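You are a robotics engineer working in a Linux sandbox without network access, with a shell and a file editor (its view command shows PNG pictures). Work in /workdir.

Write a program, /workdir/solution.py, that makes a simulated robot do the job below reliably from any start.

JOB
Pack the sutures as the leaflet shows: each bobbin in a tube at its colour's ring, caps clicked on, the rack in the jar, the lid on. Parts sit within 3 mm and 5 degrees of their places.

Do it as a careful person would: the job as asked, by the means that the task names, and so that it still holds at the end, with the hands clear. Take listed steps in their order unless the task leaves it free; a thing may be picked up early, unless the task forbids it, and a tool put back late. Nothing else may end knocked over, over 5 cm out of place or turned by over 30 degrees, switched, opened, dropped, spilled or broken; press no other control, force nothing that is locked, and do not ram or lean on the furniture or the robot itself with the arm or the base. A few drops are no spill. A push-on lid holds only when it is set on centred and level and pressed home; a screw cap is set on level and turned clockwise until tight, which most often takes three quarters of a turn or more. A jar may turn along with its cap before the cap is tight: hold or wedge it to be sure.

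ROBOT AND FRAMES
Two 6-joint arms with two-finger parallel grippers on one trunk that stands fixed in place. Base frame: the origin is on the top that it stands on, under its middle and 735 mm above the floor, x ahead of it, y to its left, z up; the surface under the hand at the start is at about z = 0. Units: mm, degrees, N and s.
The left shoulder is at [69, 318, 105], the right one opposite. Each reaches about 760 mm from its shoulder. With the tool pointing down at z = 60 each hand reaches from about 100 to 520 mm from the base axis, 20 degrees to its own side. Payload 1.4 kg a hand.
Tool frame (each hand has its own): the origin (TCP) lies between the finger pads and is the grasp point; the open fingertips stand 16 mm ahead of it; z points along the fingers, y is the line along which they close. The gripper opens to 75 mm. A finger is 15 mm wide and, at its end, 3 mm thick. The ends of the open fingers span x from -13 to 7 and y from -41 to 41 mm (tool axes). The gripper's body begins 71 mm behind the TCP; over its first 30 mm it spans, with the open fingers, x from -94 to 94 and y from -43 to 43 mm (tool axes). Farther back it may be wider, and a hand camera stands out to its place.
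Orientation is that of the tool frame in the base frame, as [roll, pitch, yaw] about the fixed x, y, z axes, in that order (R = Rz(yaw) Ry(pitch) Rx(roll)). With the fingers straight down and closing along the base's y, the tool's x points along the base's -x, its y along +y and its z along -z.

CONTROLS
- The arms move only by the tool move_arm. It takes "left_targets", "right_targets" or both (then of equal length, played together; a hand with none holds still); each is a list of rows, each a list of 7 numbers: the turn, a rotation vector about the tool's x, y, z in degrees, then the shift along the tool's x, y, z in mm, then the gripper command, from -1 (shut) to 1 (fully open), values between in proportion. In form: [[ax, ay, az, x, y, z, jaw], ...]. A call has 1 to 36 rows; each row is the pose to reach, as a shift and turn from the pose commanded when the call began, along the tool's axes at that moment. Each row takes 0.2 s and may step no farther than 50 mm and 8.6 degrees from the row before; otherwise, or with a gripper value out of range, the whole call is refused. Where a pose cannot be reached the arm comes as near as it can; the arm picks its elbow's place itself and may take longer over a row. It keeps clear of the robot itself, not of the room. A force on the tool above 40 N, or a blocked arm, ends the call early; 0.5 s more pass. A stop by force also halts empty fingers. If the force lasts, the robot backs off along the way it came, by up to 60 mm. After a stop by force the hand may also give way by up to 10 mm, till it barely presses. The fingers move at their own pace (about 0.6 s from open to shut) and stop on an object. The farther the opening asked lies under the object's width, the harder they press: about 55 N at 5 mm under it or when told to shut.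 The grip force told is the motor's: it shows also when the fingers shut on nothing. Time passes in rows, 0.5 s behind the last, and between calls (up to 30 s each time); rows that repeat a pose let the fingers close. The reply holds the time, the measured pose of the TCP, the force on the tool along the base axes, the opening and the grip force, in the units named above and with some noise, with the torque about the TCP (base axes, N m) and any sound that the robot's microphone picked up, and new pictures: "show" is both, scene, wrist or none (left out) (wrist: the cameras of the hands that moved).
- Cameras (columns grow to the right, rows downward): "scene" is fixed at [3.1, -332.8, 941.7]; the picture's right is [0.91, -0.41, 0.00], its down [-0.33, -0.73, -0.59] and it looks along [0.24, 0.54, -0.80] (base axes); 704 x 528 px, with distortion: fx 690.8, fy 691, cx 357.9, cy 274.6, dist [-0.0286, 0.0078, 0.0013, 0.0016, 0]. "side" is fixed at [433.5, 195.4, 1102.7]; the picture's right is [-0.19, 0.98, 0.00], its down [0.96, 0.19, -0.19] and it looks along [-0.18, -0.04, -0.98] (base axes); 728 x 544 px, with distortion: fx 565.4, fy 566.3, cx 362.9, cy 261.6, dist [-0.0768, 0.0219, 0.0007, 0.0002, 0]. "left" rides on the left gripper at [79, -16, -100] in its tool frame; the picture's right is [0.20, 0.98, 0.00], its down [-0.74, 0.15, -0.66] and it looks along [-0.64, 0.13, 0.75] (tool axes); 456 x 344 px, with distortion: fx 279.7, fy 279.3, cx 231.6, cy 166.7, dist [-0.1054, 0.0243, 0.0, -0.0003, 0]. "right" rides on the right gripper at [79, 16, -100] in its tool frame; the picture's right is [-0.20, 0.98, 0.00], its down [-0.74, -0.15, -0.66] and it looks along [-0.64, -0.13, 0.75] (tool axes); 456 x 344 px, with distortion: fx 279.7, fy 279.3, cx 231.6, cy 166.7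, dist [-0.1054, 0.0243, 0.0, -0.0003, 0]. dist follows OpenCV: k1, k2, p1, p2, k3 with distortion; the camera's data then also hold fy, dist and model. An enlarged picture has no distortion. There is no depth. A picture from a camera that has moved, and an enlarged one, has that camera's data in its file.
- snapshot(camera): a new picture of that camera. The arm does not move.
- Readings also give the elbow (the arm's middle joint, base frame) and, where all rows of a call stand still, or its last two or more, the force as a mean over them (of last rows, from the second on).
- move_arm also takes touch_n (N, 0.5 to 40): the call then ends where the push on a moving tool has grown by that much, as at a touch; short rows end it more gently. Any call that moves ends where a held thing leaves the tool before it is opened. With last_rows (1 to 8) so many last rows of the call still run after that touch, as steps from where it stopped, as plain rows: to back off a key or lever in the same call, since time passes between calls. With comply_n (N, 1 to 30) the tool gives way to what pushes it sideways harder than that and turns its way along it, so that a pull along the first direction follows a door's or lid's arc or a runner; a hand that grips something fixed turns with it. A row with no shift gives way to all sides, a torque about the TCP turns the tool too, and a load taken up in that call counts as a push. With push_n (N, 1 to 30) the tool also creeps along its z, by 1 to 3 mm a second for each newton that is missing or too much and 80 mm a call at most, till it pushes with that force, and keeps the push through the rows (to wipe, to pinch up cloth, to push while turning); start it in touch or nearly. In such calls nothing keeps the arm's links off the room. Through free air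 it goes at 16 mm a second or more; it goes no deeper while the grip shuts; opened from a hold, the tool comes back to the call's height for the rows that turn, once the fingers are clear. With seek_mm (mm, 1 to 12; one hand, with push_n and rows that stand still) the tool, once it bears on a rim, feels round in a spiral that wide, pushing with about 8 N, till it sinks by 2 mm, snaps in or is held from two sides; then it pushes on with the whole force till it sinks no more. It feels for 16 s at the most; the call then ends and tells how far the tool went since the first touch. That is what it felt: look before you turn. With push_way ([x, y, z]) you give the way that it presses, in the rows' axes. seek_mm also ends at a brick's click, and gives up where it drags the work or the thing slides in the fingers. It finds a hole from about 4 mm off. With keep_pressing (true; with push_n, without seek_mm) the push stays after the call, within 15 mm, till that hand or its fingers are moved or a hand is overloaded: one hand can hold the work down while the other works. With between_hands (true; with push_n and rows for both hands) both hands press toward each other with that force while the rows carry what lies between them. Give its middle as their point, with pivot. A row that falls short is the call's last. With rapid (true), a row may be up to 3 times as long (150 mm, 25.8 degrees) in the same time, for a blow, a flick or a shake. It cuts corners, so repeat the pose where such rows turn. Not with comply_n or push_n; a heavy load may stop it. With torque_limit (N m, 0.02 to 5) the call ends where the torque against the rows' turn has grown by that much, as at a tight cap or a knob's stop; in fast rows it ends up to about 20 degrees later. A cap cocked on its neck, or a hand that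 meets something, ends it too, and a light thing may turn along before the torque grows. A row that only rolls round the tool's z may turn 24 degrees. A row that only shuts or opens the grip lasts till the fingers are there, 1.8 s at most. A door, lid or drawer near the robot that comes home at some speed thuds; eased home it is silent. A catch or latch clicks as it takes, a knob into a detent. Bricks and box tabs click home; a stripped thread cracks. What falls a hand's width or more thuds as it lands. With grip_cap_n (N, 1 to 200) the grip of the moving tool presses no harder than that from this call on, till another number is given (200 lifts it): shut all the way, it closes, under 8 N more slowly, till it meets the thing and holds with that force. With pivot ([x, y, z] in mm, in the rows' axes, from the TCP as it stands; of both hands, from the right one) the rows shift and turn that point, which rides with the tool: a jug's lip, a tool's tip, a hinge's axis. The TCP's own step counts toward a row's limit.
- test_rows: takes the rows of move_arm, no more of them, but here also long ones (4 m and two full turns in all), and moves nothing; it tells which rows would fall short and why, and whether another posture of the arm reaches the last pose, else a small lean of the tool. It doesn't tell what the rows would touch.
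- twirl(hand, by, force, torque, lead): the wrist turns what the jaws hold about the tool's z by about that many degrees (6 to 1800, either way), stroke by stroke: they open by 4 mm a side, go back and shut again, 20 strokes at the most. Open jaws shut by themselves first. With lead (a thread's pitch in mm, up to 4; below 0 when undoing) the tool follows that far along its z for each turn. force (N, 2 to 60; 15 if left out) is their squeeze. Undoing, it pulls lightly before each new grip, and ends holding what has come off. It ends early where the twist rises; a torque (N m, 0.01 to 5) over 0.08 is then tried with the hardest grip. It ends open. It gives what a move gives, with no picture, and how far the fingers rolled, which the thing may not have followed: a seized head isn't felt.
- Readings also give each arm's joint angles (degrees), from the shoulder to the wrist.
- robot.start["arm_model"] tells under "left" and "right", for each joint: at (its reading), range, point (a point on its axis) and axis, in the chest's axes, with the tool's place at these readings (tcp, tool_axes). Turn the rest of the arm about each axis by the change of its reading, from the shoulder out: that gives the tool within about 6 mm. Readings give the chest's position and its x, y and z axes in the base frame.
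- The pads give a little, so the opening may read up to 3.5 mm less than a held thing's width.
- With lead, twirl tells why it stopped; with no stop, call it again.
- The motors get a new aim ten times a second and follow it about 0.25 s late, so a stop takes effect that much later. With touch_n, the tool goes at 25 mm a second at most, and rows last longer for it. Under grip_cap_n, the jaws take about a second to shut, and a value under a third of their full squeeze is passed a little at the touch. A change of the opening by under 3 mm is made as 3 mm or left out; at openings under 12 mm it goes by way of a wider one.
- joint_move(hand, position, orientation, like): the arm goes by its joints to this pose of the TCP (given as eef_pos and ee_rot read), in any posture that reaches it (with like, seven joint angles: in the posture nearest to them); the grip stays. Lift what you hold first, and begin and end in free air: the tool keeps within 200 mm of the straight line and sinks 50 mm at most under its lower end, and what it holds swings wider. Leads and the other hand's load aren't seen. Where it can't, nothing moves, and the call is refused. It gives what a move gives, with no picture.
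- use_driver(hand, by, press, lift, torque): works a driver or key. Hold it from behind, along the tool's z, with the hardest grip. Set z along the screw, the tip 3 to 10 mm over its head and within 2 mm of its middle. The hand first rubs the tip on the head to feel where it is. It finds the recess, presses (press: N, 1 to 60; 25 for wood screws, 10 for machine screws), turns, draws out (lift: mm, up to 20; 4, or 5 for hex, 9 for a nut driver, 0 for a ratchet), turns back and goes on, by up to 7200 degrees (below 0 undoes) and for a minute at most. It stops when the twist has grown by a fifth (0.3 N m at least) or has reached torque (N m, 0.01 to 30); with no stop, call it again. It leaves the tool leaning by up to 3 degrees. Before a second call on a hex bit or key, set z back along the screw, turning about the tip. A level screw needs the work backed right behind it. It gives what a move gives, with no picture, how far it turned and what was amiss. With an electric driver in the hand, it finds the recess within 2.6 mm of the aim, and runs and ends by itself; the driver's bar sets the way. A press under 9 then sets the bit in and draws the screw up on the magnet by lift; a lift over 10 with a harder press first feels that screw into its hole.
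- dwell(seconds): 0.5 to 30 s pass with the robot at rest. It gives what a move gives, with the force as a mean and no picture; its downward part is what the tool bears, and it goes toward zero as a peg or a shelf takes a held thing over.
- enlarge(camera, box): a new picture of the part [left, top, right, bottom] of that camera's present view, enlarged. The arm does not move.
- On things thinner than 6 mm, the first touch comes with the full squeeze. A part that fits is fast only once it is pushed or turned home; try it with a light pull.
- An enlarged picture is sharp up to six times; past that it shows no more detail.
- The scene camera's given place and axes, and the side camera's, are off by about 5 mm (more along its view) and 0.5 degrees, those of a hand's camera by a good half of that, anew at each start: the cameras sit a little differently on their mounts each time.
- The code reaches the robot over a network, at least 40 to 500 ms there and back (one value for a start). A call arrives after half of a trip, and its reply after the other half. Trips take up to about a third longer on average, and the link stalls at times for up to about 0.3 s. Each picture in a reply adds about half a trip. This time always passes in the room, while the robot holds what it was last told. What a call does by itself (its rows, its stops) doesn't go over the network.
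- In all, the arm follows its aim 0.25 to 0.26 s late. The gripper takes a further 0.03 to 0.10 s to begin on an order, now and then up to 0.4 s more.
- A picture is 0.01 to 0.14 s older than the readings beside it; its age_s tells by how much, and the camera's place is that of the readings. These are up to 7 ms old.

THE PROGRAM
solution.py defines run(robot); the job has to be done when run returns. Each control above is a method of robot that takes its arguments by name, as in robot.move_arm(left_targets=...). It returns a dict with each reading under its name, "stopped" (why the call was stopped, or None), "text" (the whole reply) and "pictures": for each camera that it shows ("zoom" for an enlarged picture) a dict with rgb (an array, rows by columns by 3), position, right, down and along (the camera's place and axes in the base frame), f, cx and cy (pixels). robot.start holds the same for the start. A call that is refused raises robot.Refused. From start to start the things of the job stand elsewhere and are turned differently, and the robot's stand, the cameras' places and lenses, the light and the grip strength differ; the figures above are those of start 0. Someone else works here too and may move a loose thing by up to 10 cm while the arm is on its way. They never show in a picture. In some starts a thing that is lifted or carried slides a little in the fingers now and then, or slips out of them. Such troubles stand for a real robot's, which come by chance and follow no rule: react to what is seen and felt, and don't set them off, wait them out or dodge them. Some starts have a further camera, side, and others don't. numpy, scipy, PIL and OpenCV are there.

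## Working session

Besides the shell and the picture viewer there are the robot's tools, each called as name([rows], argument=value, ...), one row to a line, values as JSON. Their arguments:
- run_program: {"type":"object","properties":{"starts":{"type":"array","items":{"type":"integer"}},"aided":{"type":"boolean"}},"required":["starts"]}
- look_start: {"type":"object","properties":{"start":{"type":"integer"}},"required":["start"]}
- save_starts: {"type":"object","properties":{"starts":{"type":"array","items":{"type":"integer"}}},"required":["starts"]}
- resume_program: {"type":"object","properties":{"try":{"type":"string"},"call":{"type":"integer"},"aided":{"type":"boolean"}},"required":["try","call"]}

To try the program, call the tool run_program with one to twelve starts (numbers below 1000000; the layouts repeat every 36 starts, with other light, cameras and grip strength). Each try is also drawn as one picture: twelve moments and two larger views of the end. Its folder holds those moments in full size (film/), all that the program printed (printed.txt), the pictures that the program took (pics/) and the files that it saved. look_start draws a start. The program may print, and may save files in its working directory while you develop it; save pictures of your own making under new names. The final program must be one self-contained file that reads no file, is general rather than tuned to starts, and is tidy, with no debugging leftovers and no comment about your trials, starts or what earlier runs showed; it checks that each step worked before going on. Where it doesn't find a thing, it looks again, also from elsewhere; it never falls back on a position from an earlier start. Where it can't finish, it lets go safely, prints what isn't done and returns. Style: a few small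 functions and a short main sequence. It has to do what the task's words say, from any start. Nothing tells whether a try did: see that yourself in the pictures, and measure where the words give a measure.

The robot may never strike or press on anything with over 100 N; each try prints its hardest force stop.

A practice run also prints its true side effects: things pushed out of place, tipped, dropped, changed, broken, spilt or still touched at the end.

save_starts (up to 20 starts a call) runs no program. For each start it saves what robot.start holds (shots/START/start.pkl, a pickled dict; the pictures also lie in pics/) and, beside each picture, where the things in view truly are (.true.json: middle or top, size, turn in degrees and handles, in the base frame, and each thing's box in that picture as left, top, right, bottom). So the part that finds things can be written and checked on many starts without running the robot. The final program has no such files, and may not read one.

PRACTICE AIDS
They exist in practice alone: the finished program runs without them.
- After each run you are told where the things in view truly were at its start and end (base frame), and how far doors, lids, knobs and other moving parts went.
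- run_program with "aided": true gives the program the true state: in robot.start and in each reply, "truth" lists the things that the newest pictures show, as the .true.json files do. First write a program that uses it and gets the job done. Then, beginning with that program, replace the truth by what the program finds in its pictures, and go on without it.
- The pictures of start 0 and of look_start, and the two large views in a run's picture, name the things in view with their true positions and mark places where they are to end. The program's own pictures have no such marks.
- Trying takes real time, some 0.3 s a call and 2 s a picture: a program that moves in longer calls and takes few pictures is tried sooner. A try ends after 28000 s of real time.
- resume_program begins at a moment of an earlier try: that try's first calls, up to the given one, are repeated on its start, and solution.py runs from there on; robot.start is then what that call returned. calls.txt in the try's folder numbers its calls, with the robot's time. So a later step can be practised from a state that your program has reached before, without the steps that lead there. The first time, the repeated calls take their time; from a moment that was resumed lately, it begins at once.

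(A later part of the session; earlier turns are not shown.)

```bash
cd /workdir; wc -l src/*.py; cat src/a_base.py src/b_shapes.py
```

```text
  154 src/a_base.py
  219 src/b_shapes.py
  145 src/c_vision.py
  166 src/d_arm.py
   43 src/e_plan.py
  217 src/f_find.py
  382 src/g_handle.py
  100 src/g_lost.py
  208 src/h_job.py
 1634 total
"""Packs the sutures: tubes into the rack, bobbins by ring colour, caps on, rack into the jar, lid on.

Lengths are in mm and angles in degrees. Poses are 4 x 4 matrices; points of the table plane and of
pictures are complex numbers.
"""
from contextlib import suppress
from dataclasses import dataclass, replace
from itertools import chain, permutations, product
from operator import attrgetter, itemgetter

import cv2
import numpy as np
from numpy.linalg import inv, norm
from scipy.ndimage import maximum_filter
from scipy.optimize import least_squares, linear_sum_assignment
from scipy.spatial import Delaunay
from scipy.spatial.transform import Rotation


class Trouble(Exception):
    """A step has not worked."""


class NoView(Trouble):
    """A hand's camera cannot be brought to see a spot."""


class Stuck(Trouble):
    """A part does not go into its holder."""


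class Missing(Trouble):
    """A thing is not where it was last seen."""

    def __init__(self, thing):
        super().__init__("the %s is not where it was" % thing.shape.name)
        self.thing = thing


# ---------------------------------------------------------------- geometry

def shift(x=0.0, y=0.0, z=0.0):
    pose = np.tile(np.eye(4), np.broadcast(x, y, z).shape + (1, 1))
    pose[..., 0, 3], pose[..., 1, 3], pose[..., 2, 3] = x, y, z
    return pose


def spin(axis, angle):
    i, j = (axis + 1) % 3, (axis + 2) % 3
    pose = np.tile(np.eye(4), np.shape(angle) + (1, 1))
    pose[..., i, i] = pose[..., j, j] = np.cos(np.radians(angle))
    pose[..., j, i] = np.sin(np.radians(angle))
    pose[..., i, j] = -pose[..., j, i]
    return pose


def to_pose(motion):
    """The pose of a shift and a rotation vector."""
    pose = shift(*motion[:3])
    pose[:3, :3] = cv2.Rodrigues(np.radians(motion[3:]))[0]
    return pose


def to_motion(pose):
    return np.concatenate([pose[..., :3, 3], Rotation.from_matrix(pose[..., :3, :3]).as_rotvec(degrees=True)], -1)


def displaced(pose, motion):
    """The pose shifted, and turned about its own origin, in the outer frame's axes."""
    origin = shift(*pose[:3, 3])
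    return origin @ to_pose(motion) @ inv(origin) @ pose


def transform(pose, points):
    return points @ np.swapaxes(pose[..., :3, :3], -1, -2) + pose[..., None, :3, 3]


def polar(angle):
    return np.exp(1j * np.radians(angle))


def flat(pose):
    return pose[..., 0, 3] + 1j * pose[..., 1, 3]


def space(spots, z):
    return np.stack(np.broadcast_arrays(np.real(spots), np.imag(spots), z), -1)


def standing(spot, z=0.0, yaw=0.0):
    return shift(np.real(spot), np.imag(spot), z) @ spin(2, yaw)


def heading(pose):
    return np.angle(pose[..., 0, 0] + 1j * pose[..., 1, 0], deg=True)


def leaning(azimuth, tilt):
    """A hand whose fingers point down and lean toward the azimuth, with its camera behind them."""
    return spin(2, azimuth) @ spin(1, 180 - np.asarray(tilt))


# ---------------------------------------------------------------- the arm's links

LINKS = ((2, (20, 0, 0)), (1, (0, 0, 264)), (1, (-60, 0, 245)), (1, (0, 0, 74)), (0, (0, 0, 0)), (2, (44, 0, 166.3)))
LOWEST = np.array([-140, -85, 24, -88, -88, -118])
HIGHEST = np.array([140, 115, 170, 88, 88, 118])
HOME = np.array([0, 25, 80, 75, 0, 0])


def forward(joints):
    pose = np.eye(4)
    for (axis, link), angle in zip(LINKS, np.moveaxis(joints, -1, 0)):
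        pose = pose @ spin(axis, angle) @ shift(*link)
    return pose


def inverse(pose, stretch=516):
    """The joint angles for a tool pose, which is drawn in level where it lies beyond the arm's stretch."""
    wrist = pose[..., :3, 3] - pose[..., :3, :3] @ LINKS[5][1]
    swing = np.degrees(np.arctan2(wrist[..., 1], wrist[..., 0]))
    hand = spin(2, -swing) @ pose
    pitch = np.arctan2(-hand[..., 0, 2], -hand[..., 2, 2]) + np.pi
    line = wrist[..., 2] + 1j * (np.hypot(wrist[..., 0], wrist[..., 1]) - 20) - 74 * np.exp(1j * pitch)
    line = line.real + 1j * np.minimum(line.imag, np.sqrt(np.maximum(stretch ** 2 - line.real ** 2, 0)))
    upper, fore = 264, 245 - 60j
    bend = np.arccos(np.clip((abs(line) ** 2 - upper ** 2 - abs(fore) ** 2) / (2 * upper * abs(fore)), -1, 1))
    shoulder = np.angle(line / (upper + abs(fore) * np.exp(1j * bend)))
    elbow = bend - np.angle(fore)
    return np.degrees(np.stack([np.radians(swing), shoulder, elbow, pitch - shoulder - elbow,
                                np.arcsin(np.clip(-hand[..., 1, 2], -1, 1)),
                                np.arctan2(hand[..., 1, 0], hand[..., 1, 1])], -1))


def hand_spheres(opening):
    """Spheres (x, y, z, radius) in the tool frame that outline the fingers, the hand and its camera."""
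    z = np.r_[16:-56:-4.0]
    back = np.interp(-z, [-16, 40, 53], [-5, -55, -88])
    thickness = np.interp(-z, [-16, 10, 50], [3, 7, 27])
    fingers = [np.c_[x + 0 * z, side * (opening / 2 + out) + 0 * z, z, 0 * z]
               for x in np.linspace(7, back, 5) for side in (1, -1) for out in (0, thickness)]
    body = [(x, y, -82, 22) for x in (0, -38, -75) for y in (-30, 30)] + [(-44, 0, z, 42) for z in (-120, -170)]
    return np.vstack(fingers + body + [(20, 0, -115, 16), (50, 0, -112, 20), (82, 8, -104, 24), (82, -8, -104, 24)])


def clearance(points, radii, posts):
    """How far groups of spheres stay from upright cylinders (spot, radius, top)."""
    spots, heights = points[..., 0] + 1j * points[..., 1], points[..., 2]
    least = np.full(spots.shape, 1e3)
    for spot, radius, top in posts:
        least = np.minimum(least, np.maximum(abs(spots - spot) - radius.real, heights - top.real))
    return (least - radii).min(-1)


# ---------------------------------------------------------------- the things

WHOLE, NEAR, FAR = (-180, 180), (-80, 80), (100, 260)
HOLES = 31.5 * polar(60 * np.arange(6))
ROW = 40 * (np.arange(6) - 2.5) + 0j
GRID = 52 * np.add.outer([-1, 0, 1], [-0.5j, 0.5j]).ravel()


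@dataclass(frozen=True, eq=False)
class Shape:
    """A thing's form, described from the middle of its foot."""
    name: str
    posts: tuple            # upright cylinders (spot, radius, top) that hold all of it
    rings: tuple = ()       # circular edges: (spot, radius, height, arc as seen from the camera)
    walls: tuple = ()       # round walls: (radius, from height, to height)
    width: float = 0.0      # between the fingers
    grip: float = 0.0       # height at which it is pinched
    lines: tuple = ()       # straight edges: (from, to, number of points)
    hidden: float = 0.0     # height up to which a holder hides it
    hides: float = -np.inf  # height up to which it hides what it holds
    aside: tuple = (0, 0, 0)    # of the pinch from its axis, along the tool's axes

    @property
    def top(self):
        return max([top for _, _, top in self.posts] + [z for _, _, z, _ in self.rings])

    @property
    def span(self):
        return max(abs(spot) + radius for spot, radius, _ in self.posts)

    def outline(self, eye):
        """Points on the edges that an eye at this place sees, and the edges' directions."""
        view = complex(eye[0], eye[1])
        points, directions = [], []
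        for spot, radius, z, (first, last) in self.rings:
            count = int(np.clip(radius * 4, 24, 90) * (last - first) / 360)
            around = polar(np.angle(view - spot, deg=True) + np.linspace(first, last, count))
            points.append(space(spot + radius * around, z))
            directions.append(space(1j * around, 0))
        for radius, low, high in self.walls:
            z = np.linspace(low, high, int(np.clip((high - low) / 1.5, 4, 30)))
            z = z[z > self.hidden]
            for side in (1, -1):
                angle = np.angle(view) + side * np.arccos(min(1, radius / abs(view)))
                points.append(space(radius * np.exp(1j * angle), z))
                directions.append(space(0 * z, 1))
        for first, last, count in self.lines:
            points.append(np.linspace(first, last, count))
            directions.append(np.tile(np.subtract(last, first) / norm(np.subtract(last, first)), (count, 1)))
        points, directions = np.vstack(points), np.vstack(directions)
        return points[points[:, 2] >= self.hidden], directions[points[:, 2] >= self.hidden]


@dataclass(frozen=True, eq=False)
class Fallen(Shape):
    """A part that is not upright, described from the spot under its pinch."""
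    form: Shape = None      # the part, with the edges that now show
    lie: np.ndarray = None  # the pose of that
    stride: int = 1         # thins out the outline for a quick search

    def outline(self, eye):
        points, directions = self.form.outline(transform(inv(self.lie), eye[None])[0])
        return transform(self.lie, points)[::self.stride], (directions @ self.lie[:3, :3].T)[::self.stride]


def lying(shape, *rings):
    """A part on its side, with its top toward its heading."""
    radius = shape.width / 2
    form = replace(shape, rings=tuple((0, *ring, WHOLE) for ring in rings))
    posts = tuple((x - shape.grip, radius, shape.width) for x in np.linspace(0, shape.top, 9))
    return Fallen("fallen " + shape.name, posts, width=shape.width, grip=max(radius, 8.5), form=form,
                  lie=shift(z=radius) @ spin(1, 90) @ shift(z=-shape.grip))


def rings_at(spots, rings):
    return tuple((spot, *ring[1:]) for spot in spots for ring in rings)


def block(name, top, bore):
    return Shape(name, tuple((spot, 31, top) for spot in ROW), rings_at(ROW, [(0, bore, top, WHOLE)]), hides=top,
                 lines=[((-118, side, top), (118, side, top), 60) for side in (-22.5, 22.5)]
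                 + [((end, -20, top), (end, 20, top), 12) for end in (-120, 120)])


TUBE = Shape("tube", ((0, 8.5, 72),),
             ((0, 8.6, 72, WHOLE), (0, 6.7, 72, WHOLE), (0, 8.4, 1, NEAR), (0, 6.6, 3.5, WHOLE)),
             ((8.4, 3, 70), (6.6, 6, 66)), 17, 61)
BOBBIN = Shape("bobbin", ((0, 6, 60),),
               ((0, 4.55, 60, WHOLE), (0, 5.9, 58.5, WHOLE), (0, 5.9, 8, NEAR), (0, 5.9, 1.9, NEAR)),
               ((5.9, 2, 7), (5.58, 11, 48), (5.9, 52, 57)), 12, 50)
CAP = Shape("cap", ((0, 11.2, 16),), ((0, 10.3, 16, WHOLE), (0, 11.25, 14.85, WHOLE), (0, 11.2, 0, NEAR)),
            ((11.2, 1, 12),), 22.4, 11.5)
RING = Shape("ring", (), ((0, 14.55, 40, WHOLE), (0, 10.4, 40, WHOLE)), hides=40)
KNOB = ((0, 6, 118, WHOLE), (0, 8, 115.9, WHOLE), (0, 8, 100, NEAR))
RACK = Shape("rack", ((0, 47, 40), (0, 8, 118)), rings_at(HOLES, RING.rings) + KNOB + ((0, 47, 40, WHOLE),),
             ((8, 102, 115), (3.95, 45, 90)), 16, 109)
FULL_RACK = replace(RACK, name="full rack", walls=((8, 102, 115), (3.95, 80, 96)),
                    rings=rings_at(HOLES, [(0, 10.3, 82, WHOLE), (0, 14.55, 40, NEAR)])
                    + 2 * KNOB + ((0, 47, 40, NEAR),))
LID = Shape("lid", ((0, 55, 11), (0, 11, 38)), ((0, 55, 11, WHOLE), (0, 8, 38, WHOLE)), ((11, 23, 34),), 22, 28)
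JAR = Shape("jar", tuple((54 * polar(angle), 4, 134) for angle in range(0, 360, 8)),
            ((0, 53, 134, WHOLE), (0, 50.3, 134, WHOLE), (0, 50, 5, WHOLE)),
            ((52.9, 10, 125), (50, 10, 125)), 3.5, 127, aside=(-5, 51, 8))
TUBE_BLOCK, BOBBIN_BLOCK = block("block of tubes", 28, 9.6), block("block of bobbins", 26, 7.1)
TRAY = Shape("tray of caps", tuple((1.15 * spot, 42, 4) for spot in GRID))
SPOT = Shape("spot", ())
FINGERS = Shape("open fingers", (), hidden=-np.inf, lines=[
    (np.multiply(first, [1, side, 1]), np.multiply(last, [1, side, 1]), count) for side in (1, -1)
    for first, last, count in (((6.2, 40.67, 13), (6.2, 43.7, -4), 12), ((6.35, 44.45, -10), (6.3, 49.25, -22), 10),
                               ((-8, 37.2, 11.5), (-28.3, 38, -11), 14), ((6.9, 38.5, 14.4), (6.9, 39.7, 14.4), 3))])

LYING = {TUBE: lying(replace(TUBE, walls=((8.5, 2, 72),)), (8.5, 72), (6.7, 72), (8.5, 2), (6.6, 0)),
         BOBBIN: lying(BOBBIN, (4.55, 60), (4.55, 0)),
         CAP: lying(CAP, (10.3, 16), (11.2, 0), (8.5, 0))}
UPTURNED_CAP = replace(LYING[CAP], posts=CAP.posts, grip=9.5, lie=shift(z=CAP.top) @ spin(1, 180))

# The share of its outline that shows a thing to be where it is looked for.
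LEAST_SHARES = {TUBE: 0.3, BOBBIN: 0.35, CAP: 0.42, RACK: 0.34, FULL_RACK: 0.34, LID: 0.45, JAR: 0.28,
                TUBE_BLOCK: 0.45, BOBBIN_BLOCK: 0.38, **dict.fromkeys([*LYING.values(), UPTURNED_CAP], 0.35)}


@dataclass(frozen=True)
class Sign:
    """How a thing is known from afar: by a mark in each of its slots."""
    mark: Shape
    z: float
    slots: np.ndarray
    period: float           # of its symmetry
    least: float            # match that shows it to be there


MIDDLE = np.zeros(1)
SIGNS = {
    RACK: Sign(RING, 0, HOLES, 60, 0.5),
    BOBBIN_BLOCK: Sign(replace(BOBBIN, rings=((0, 6, 58.5, FAR), (0, 7, 21, NEAR)), hidden=20), 5, ROW, 180, 0.6),
    TRAY: Sign(CAP, 4, GRID, 180, 0.45),
    FULL_RACK: Sign(replace(CAP, rings=CAP.rings[1:2], walls=()), 66, HOLES, 60, 0.45),
    CAP: Sign(CAP, 2, MIDDLE, 1, 0.55),
    LID: Sign(LID, 0, MIDDLE, 1, 0.5),
    TUBE_BLOCK: Sign(replace(TUBE, rings=((0, 8.5, 72, WHOLE), (0, 9.6, 23, WHOLE)), walls=((8.4, 35, 70),)),
                     5, ROW, 180, 0.45),
    JAR: Sign(JAR, 0, MIDDLE, 1, 0.35),
}


class Thing:
    """A shape at a place. It moves with what it is on: the table, another thing or a hand."""

    def __init__(self, shape, on, local):
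        self.shape, self.on, self.local = shape, on, local
        self.level = local[2, 3]        # the height at which it is known to stand
        self.credit = 0.0               # added to the share of its outline, once it has proved hard to see
        self.puts = 0                   # how often it has been set down
        self.bias = 0j                  # how far it has proved to end from where it seemed to be while held
        self.colour = self.home = None

    @property
    def pose(self):
        return self.on.pose @ self.local

    @pose.setter
    def pose(self, pose):
        self.local = inv(self.on.pose) @ pose

    @property
    def holders(self):
        """What it is on, and what that is on, down to the table or the hand."""
        return [self.on] + self.on.holders if isinstance(self.on, Thing) else []

    @property
    def root(self):
        """The loose thing that it is a part of."""
        return self.on.root if self.holders and self.on.shape not in (TRAY, JAR) else self

    @property
    def showing(self):
        """Its shape without what its holders hide."""
        sunk = [holder.shape.hides - (inv(holder.pose) @ self.pose)[2, 3] for holder in self.holders]
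        return replace(self.shape, hidden=max([0, *sunk]))

    def at(self, z):
        return (self.pose @ shift(z=z))[:3, 3]

    def distance(self, spots):
        return abs(flat(self.pose) - spots)

    def leave_for(self, arm):
        self.home = Thing(SPOT, self.on, self.local)
        self.home.level = self.level
        self.local, self.on = inv(arm.pose) @ self.pose, arm

    def go_home(self):
        self.on, self.local, self.level = self.home.on, self.home.local, self.home.level


class Table:
    """All that is known to stand on the table."""
    pose = np.eye(4)

    def __init__(self):
        self.things = []

    def add(self, shape, on, local):
        self.things.append(Thing(shape, on, local))
        return self.things[-1]

    def all(self, *shapes):
        return [thing for thing in self.things if thing.shape in shapes]

    def posts(self, without=None):
        posts = [(0, 1e4, 0), (0, 60, 900)]     # the table top and the robot's trunk
        for thing in self.things:
            if without not in (thing, *thing.holders):
                pose = thing.pose
                posts += [(flat(pose @ standing(spot)), radius, pose[2, 3] + top)
                          for spot, radius, top in thing.shape.posts]
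        return np.array(posts)
```

```bash
cd /workdir; cat src/c_vision.py src/d_arm.py
```

```text
# ---------------------------------------------------------------- seeing

DOUBT = 0.008   # the share of its outline that makes up for finding a thing 1 mm from where it was


def camera_pose(shot):
    pose = shift(*shot["position"])
    pose[:3, :3] = Rotation.from_matrix(np.array([shot["right"], shot["down"], shot["along"]]).T).as_matrix()
    return pose


def sample(image, at, border=cv2.BORDER_REPLICATE):
    return cv2.remap(image, np.float32(at.real), np.float32(at.imag), cv2.INTER_LINEAR, borderMode=border)


class Picture:
    """An enlarged picture, which has no distortion, and the pose of its camera."""

    def __init__(self, shot, camera):
        self.shot, self.camera = shot, camera
        self.image = cv2.GaussianBlur(np.sqrt(128 * shot["rgb"].astype(np.float32)), (0, 0), 0.7)
        self.grain = max(0.3, 1.3 * np.median(norm(self.image[2::8, ::4] - self.image[:-2:8, ::4], axis=2)))
        tensor = ((cv2.Sobel(self.image, -1, 1, 0) + 1j * cv2.Sobel(self.image, -1, 0, 1)) ** 2).sum(2) / 64
        self.normals = np.dstack([tensor.real, tensor.imag]) / (abs(tensor) + self.grain ** 2 / 3)[..., None]

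    def project(self, points):
        x, y, z = np.moveaxis((points - self.camera[:3, 3]) @ self.camera[:3, :3], -1, 0)
        return (x + 1j * y) / np.maximum(z, 1) * self.shot["f"] + complex(self.shot["cx"], self.shot["cy"])

    def shows(self, at, margin=2):
        height, width = self.image.shape[:2]
        return (at.real > margin) & (at.imag > margin) & (at.real < width - margin) & (at.imag < height - margin)

    def pixel(self, pose):
        """The width of a pixel at this pose."""
        return norm((pose - self.camera)[:3, 3]) / self.shot["f"]

    def trace(self, shape, pose):
        """The shape's outline, where it lies in the picture, and its normals there."""
        points, directions = shape.outline((inv(pose) @ self.camera)[:3, 3])
        at, beside = (self.project(transform(pose, points + step * directions)) for step in (0, 0.1))
        return points, at, 1j * np.exp(1j * np.angle(beside - at))

    def match(self, shape, pose, shifts):
        """How well the outline runs along edges (up to 1), for each shift in the pose's own axes."""
        points, _, normal = self.trace(shape, pose)
        seen = sample(self.normals, self.project(transform(pose, points + shifts[:, None])), cv2.BORDER_CONSTANT)
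        return (seen[..., 0] @ (normal ** 2).real + seen[..., 1] @ (normal ** 2).imag) / len(points)

    def edges(self, at, normal, reach):
        """Offsets along each normal, and for each how surely an edge lies there (0 to 1)."""
        offsets = np.arange(-reach - 1.5, reach + 1.6, 0.5)
        level = sum(sample(self.image, at[:, None] + normal[:, None] * (offsets + 1j * side)) for side in range(-2, 3))
        slope = norm(level[:, 4:] - level[:, :-4], axis=2) / 5
        middle = slope[:, 1:-1]
        peaks = (middle >= slope[:, :-2]) & (middle > slope[:, 2:]) & self.shows(at)[:, None]
        return offsets[3:-3], peaks * middle ** 4 / (middle ** 4 + (2.5 * self.grain) ** 4)

    def colour(self, points):
        return np.median(sample(self.image, self.project(points)[None])[0], axis=0)

    def fit(self, shape, start, spread, pivot=np.eye(4), widths=(3, 2, 1.5, 1, 1)):
        """Move a pose till the shape's outline lies on edges. Returns it with the share of outline found.

        The spread tells how far it may be off along, and turned about, the axes of a pivot that rides on it.
        """
        def moved(motion):
            return start @ pivot @ to_pose(motion) @ inv(pivot)

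        motion, prior = np.zeros(6), np.diag(1 / np.square(spread))
        for width in widths:
            points, at, normal = self.trace(shape, moved(motion))
            nearby = np.array([moved(motion + step) for step in 0.01 * np.eye(6)])
            slopes = ((self.project(transform(nearby, points)) - at) / normal).real.T / 0.01
            offsets, sureness = self.edges(at, normal, round(3 * width))
            step = np.zeros(6)
            for _ in range(5):
                share = sureness * np.exp(-0.5 * ((offsets - (slopes @ step)[:, None]) / width) ** 2)
                total = share.sum(1) + 1e-9
                weighted = slopes.T * total / (total + 0.3) / (2 * width) ** 2
                step = np.linalg.solve(weighted @ slopes + prior, weighted @ (share @ offsets / total) - prior @ motion)
            motion += step
        return moved(motion), share.max(1).sum() / max(self.shows(at).sum(), min(0.3 * len(at), 70))

    def locate(self, shape, guess, reach, spread):
        """Fit a shape that stands up to reach beside the guess."""
        step = max(1.5 * self.pixel(guess), reach / 50)
        shifts = space(square(0, reach, step).ravel(), 0)
        matches = self.match(shape, guess, shifts) - DOUBT * norm(shifts, axis=1)
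        return self.fit(shape, guess @ shift(*shifts[matches.argmax()]), spread)


def square(middle, half, step):
    line = step * np.arange(-(half // step), half // step + 1)
    return middle + line + 1j * line[:, None]


def score_map(picture, shape, z, grid, yaw=0, size=40):
    """The match for the shape standing at each spot of the grid."""
    score = np.zeros(grid.shape, np.float32)
    for row, column in product(range(0, len(grid), size), repeat=2):
        patch = np.s_[row:row + size, column:column + size]
        middle, spots = grid[patch].mean(), grid[patch]
        if picture.shows(picture.project(space(spots[::13, ::13], z + shape.top / 2))).any():
            matches = picture.match(shape, standing(middle, z, yaw), space((spots.ravel() - middle) / polar(yaw), 0))
            score[patch] = matches.reshape(spots.shape)
    return score


def agreement(scores, size):
    """At each spot, the mean of the two best score maps, which may be a little apart."""
    return np.sort(maximum_filter(scores, (1, size, size)), axis=0)[-2:].mean(0)


def pattern_map(score, step, slots, period):
    """For each spot, the best mean score over a turned pattern of slots, and that turn."""
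    span = max(abs(slots).max(), 1)
    pad, size = int(span / step) + 2, len(score)
    padded = np.pad(maximum_filter(score, 2), pad)
    best, yaws = np.zeros_like(score), np.zeros_like(score)
    for yaw in np.arange(0, period, 57 * step / span):
        corners = np.round(slots * polar(yaw) / step + 0.5 + 0.5j) + pad * (1 + 1j)
        mean = sum(padded[int(at.imag):, int(at.real):][:size, :size] for at in corners) / len(slots)
        yaws[mean > best] = yaw
        best = np.maximum(best, mean)
    return best, yaws


def sightings(pictures, shape, grid, taken=()):
    """The likeliest places of a thing, best first, as (match, pose); taken cylinders are left out."""
    sign, step = SIGNS[shape], abs(grid[0, 1] - grid[0, 0])
    scores = [np.zeros(grid.shape, np.float32)] + [score_map(picture, sign.mark, sign.z, grid) for picture in pictures]
    if shape is JAR and len(pictures) > 1:      # the glass is so faint that two pictures have to agree
        score = agreement(scores, 5)
    else:
        score = np.max(scores, axis=0)
    for spot, radius, _ in taken:
        score[abs(grid - spot) < radius.real] = 0
    score, yaws = pattern_map(score, step, sign.slots, sign.period)
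    for _ in range(4):
        best = score.argmax()
        yield score.flat[best], standing(grid.flat[best], 0, yaws.flat[best])
        score[abs(grid - grid.flat[best]) < 60] = 0


# ---------------------------------------------------------------- moving

OPEN = 75.0
FREE_FORCE = 5.0        # what the joints' friction may show as a force in free air
SAFE_HEIGHT = 155.0     # over everything on the table
STRETCH = 513.7         # of the arm, with its elbow just short of its limit
ERROR_SPREAD = np.array([0.7, 0.5, 0.5, 3, 2, 2.5] + [2, 2, 1, 0.15, 0.4, 0.01] + [0.7, 0.4, 0.7, 0.35, 0.35, 0.35])


def enlarge(robot, camera, target=None, half=0.0, pose=None):
    """An undistorted picture of the whole view, or of what lies within half of a target."""
    lens = robot.start["pictures"][camera]
    size = np.array(lens["rgb"].shape[1::-1])
    box = np.r_[0, 0, size]
    if target is not None:
        local = inv(pose) @ np.r_[target, 1]
        ray = local[:2] / max(local[2], 1)
        middle = lens["f"] * ray * (1 + lens["dist"][0] * min(1, ray @ ray)) + [lens["cx"], lens["cy"]]
        extent = size * np.clip(lens["f"] * half / max(local[2], 1) / size[1], 1 / 12, 1 / 2)
        middle = np.clip(middle, extent, size - extent)
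        box = np.r_[middle - extent, middle + extent]
    return robot.enlarge(camera=camera, box=[float(edge) for edge in box])["pictures"]["zoom"]


class Arm:
    """One arm, commanded in true poses: a model of its joint and camera errors corrects the readings."""

    def __init__(self, robot, hand):
        self.robot, self.hand = robot, hand
        self.side = 1 if hand == "left" else -1
        self.base = shift(60, 300 * self.side, 105)
        self.jaw, self.load, self.heard = OPEN, None, ""
        self.read(robot.start)
        self.aim = self.reading
        self.told_mount = inv(self.reading) @ camera_pose(robot.start["pictures"][hand])
        self.finger_mount = self.told_mount
        self.assume(np.zeros(len(ERROR_SPREAD)))

    def assume(self, errors):
        """Take these joint offsets, this error of the base (as seen at home) and this of the camera."""
        self.offsets = errors[:6]
        told, true = (shift(*forward(HOME + offsets)[:3, 3]) for offsets in (0, self.offsets))
        self.frame = self.base @ told @ to_pose(errors[6:12] + [0, 0, 0, 0, -0.7, 0]) @ inv(true)
        self.mount = to_pose(errors[12:]) @ self.finger_mount

    def read(self, reply):
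        self.reading = shift(*reply[self.hand + "_eef_pos"])
        self.reading[:3, :3] = Rotation.from_euler("xyz", reply[self.hand + "_ee_rot"], degrees=True).as_matrix()
        self.opening = reply[self.hand + "_opening"]
        self.force = np.array(reply[self.hand + "_force"])
        self.heard += reply.get("heard") or ""

    def true(self, reading):
        return self.frame @ forward(inverse(inv(self.base) @ reading) + self.offsets)

    @property
    def pose(self):
        return self.true(self.reading)

    @property
    def ceiling(self):
        """The height of the tool at which it and its load pass over everything."""
        return SAFE_HEIGHT + 11 + (self.load.shape.grip if self.load else 5)

    @property
    def tilt(self):
        """The hand's tilt at which its load stands upright."""
        return np.degrees(np.arctan2(-self.load.local[0, 2], -self.load.local[2, 2]))

    @property
    def bulky(self):
        return bool(self.load) and self.load.shape.span > 20

    def joints(self, poses, stretch=516):
        return inverse(inv(self.frame) @ poses, stretch) - self.offsets

    def reached(self, poses):
        return self.frame @ forward(self.joints(poses, STRETCH) + self.offsets)

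    def leeway(self, poses):
        """How far the joints stay from their limits."""
        joints = self.joints(poses)
        return np.minimum(joints - LOWEST, HIGHEST - joints).min(-1)

    def elbow_room(self, poses):
        """How far the camera, the hand and the fingertips stay from the arm's own foot and upper arm."""
        spheres = np.array([(79, -20 * self.side, -123, 23), (-15, 25, -59, 46), (-15, -25, -59, 46), (0, 0, 0, 15)])
        swing, shoulder = np.moveaxis(self.joints(poses), -1, 0)[:2]
        gaps = []
        for link, low, high, radius in ((self.frame, -105, 26, 45),
                                        (self.frame @ spin(2, swing) @ shift(20) @ spin(1, shoulder), 0, 264, 42)):
            points = transform(inv(link) @ poses, spheres[:, :3])
            gaps.append(norm(points - space(0, np.clip(points[..., 2], low, high)), axis=-1) - radius - spheres[:, 3])
        return np.minimum(*gaps).min(-1)

    def look(self, target=None, half=0.0):
        shot = enlarge(self.robot, self.hand, target, half, self.pose @ self.mount)
        self.reading = camera_pose(shot) @ inv(self.told_mount)
        return Picture(shot, self.pose @ self.mount)

    def line(self, start, end, count=30):
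        motion = to_motion(inv(start) @ end)
        poses = np.array([start @ to_pose(share * motion) for share in np.linspace(0, 1, count)])
        return np.clip(self.joints(poses, STRETCH), LOWEST + 1, HIGHEST - 1)

    def play(self, legs, step, **options):
        """Follow legs of joint angles, in eased runs that each fit into a call and end at rest."""
        poses = []
        for leg in legs:
            leg = self.base @ forward(leg)
            motions = to_motion(inv(leg[:-1]) @ leg[1:])
            rows = np.maximum(norm(motions[:, :3], axis=1) / step, norm(motions[:, 3:], axis=1) / 7)
            effort = np.r_[0, np.cumsum(rows)]
            starts, length = np.linspace(0, effort[-1], int(effort[-1] / 21) + 1, endpoint=False, retstep=True)
            eased = length * np.r_[np.sin(np.linspace(0, np.pi / 2, int(1.6 * length) + 2)[1:]) ** 2, 1]
            for start in starts:
                if len(poses) + len(eased) > 36:
                    self.follow(np.array(poses), **options)
                    poses = []
                places = np.minimum(np.interp(start + eased, effort, np.arange(len(leg))), len(motions) - 1e-6)
                poses += [leg[int(place)] @ to_pose(place % 1 * motions[int(place)]) for place in places]
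        self.follow(np.array(poses), **options)

    def follow(self, poses, **options):
        """Send one call of rows, and keep track of the pose that the motors aim at."""
        motions = to_motion(inv(self.aim) @ poses)
        rows = [[*motion[3:], *motion[:3], 2 * self.jaw / OPEN - 1] for motion in motions.tolist()]
        try:
            reply = self.robot.move_arm(**{self.hand + "_targets": rows}, **options)
        except self.robot.Refused as refusal:
            raise Trouble(refusal) from refusal
        self.read(reply)
        if reply["stopped"]:
            self.aim = self.reading
            raise Trouble(reply["stopped"])
        lag = to_motion(inv(poses[-1]) @ self.reading)
        trust = 0 if norm(self.force) > FREE_FORCE else 1 if norm(lag[:3]) > 3 else 0.3
        self.aim = poses[-1] @ to_pose(trust * lag)

    def glide(self, goal, step=12, **options):
        self.play([self.line(self.true(self.aim), goal)], step, **options)

    def settle(self, goal, tolerance=1.2):
        """Go straight to a pose, and again while the joints' friction leaves it short."""
        for _ in range(3):
            self.glide(goal, 5 if self.bulky else 12)
            if norm((self.pose - goal)[:3, 3]) < tolerance or norm(self.force) > FREE_FORCE:
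                break

    def travel(self, goal):
        """Go up, over and down."""
        ends = self.true(self.aim), goal
        up, down = (self.line(end, shift(z=max(0, self.ceiling - end[2, 3])) @ end) for end in ends)
        self.play([up, np.linspace(up[-1], down[-1], 40), down[::-1]], 20 if self.bulky else 30 if self.load else 40)

    def set_jaw(self, opening, **options):
        self.jaw = opening
        self.follow(self.aim[None], **options)

    def park(self):
        """Fold the arm up where it points, then swing it outward."""
        folded = [np.array([swing, -25, 110, 80, 0, 0]) for swing in (self.joints(self.pose)[0], 60 * self.side)]
        for joints in folded:
            self.travel(self.frame @ forward(joints + self.offsets))
```

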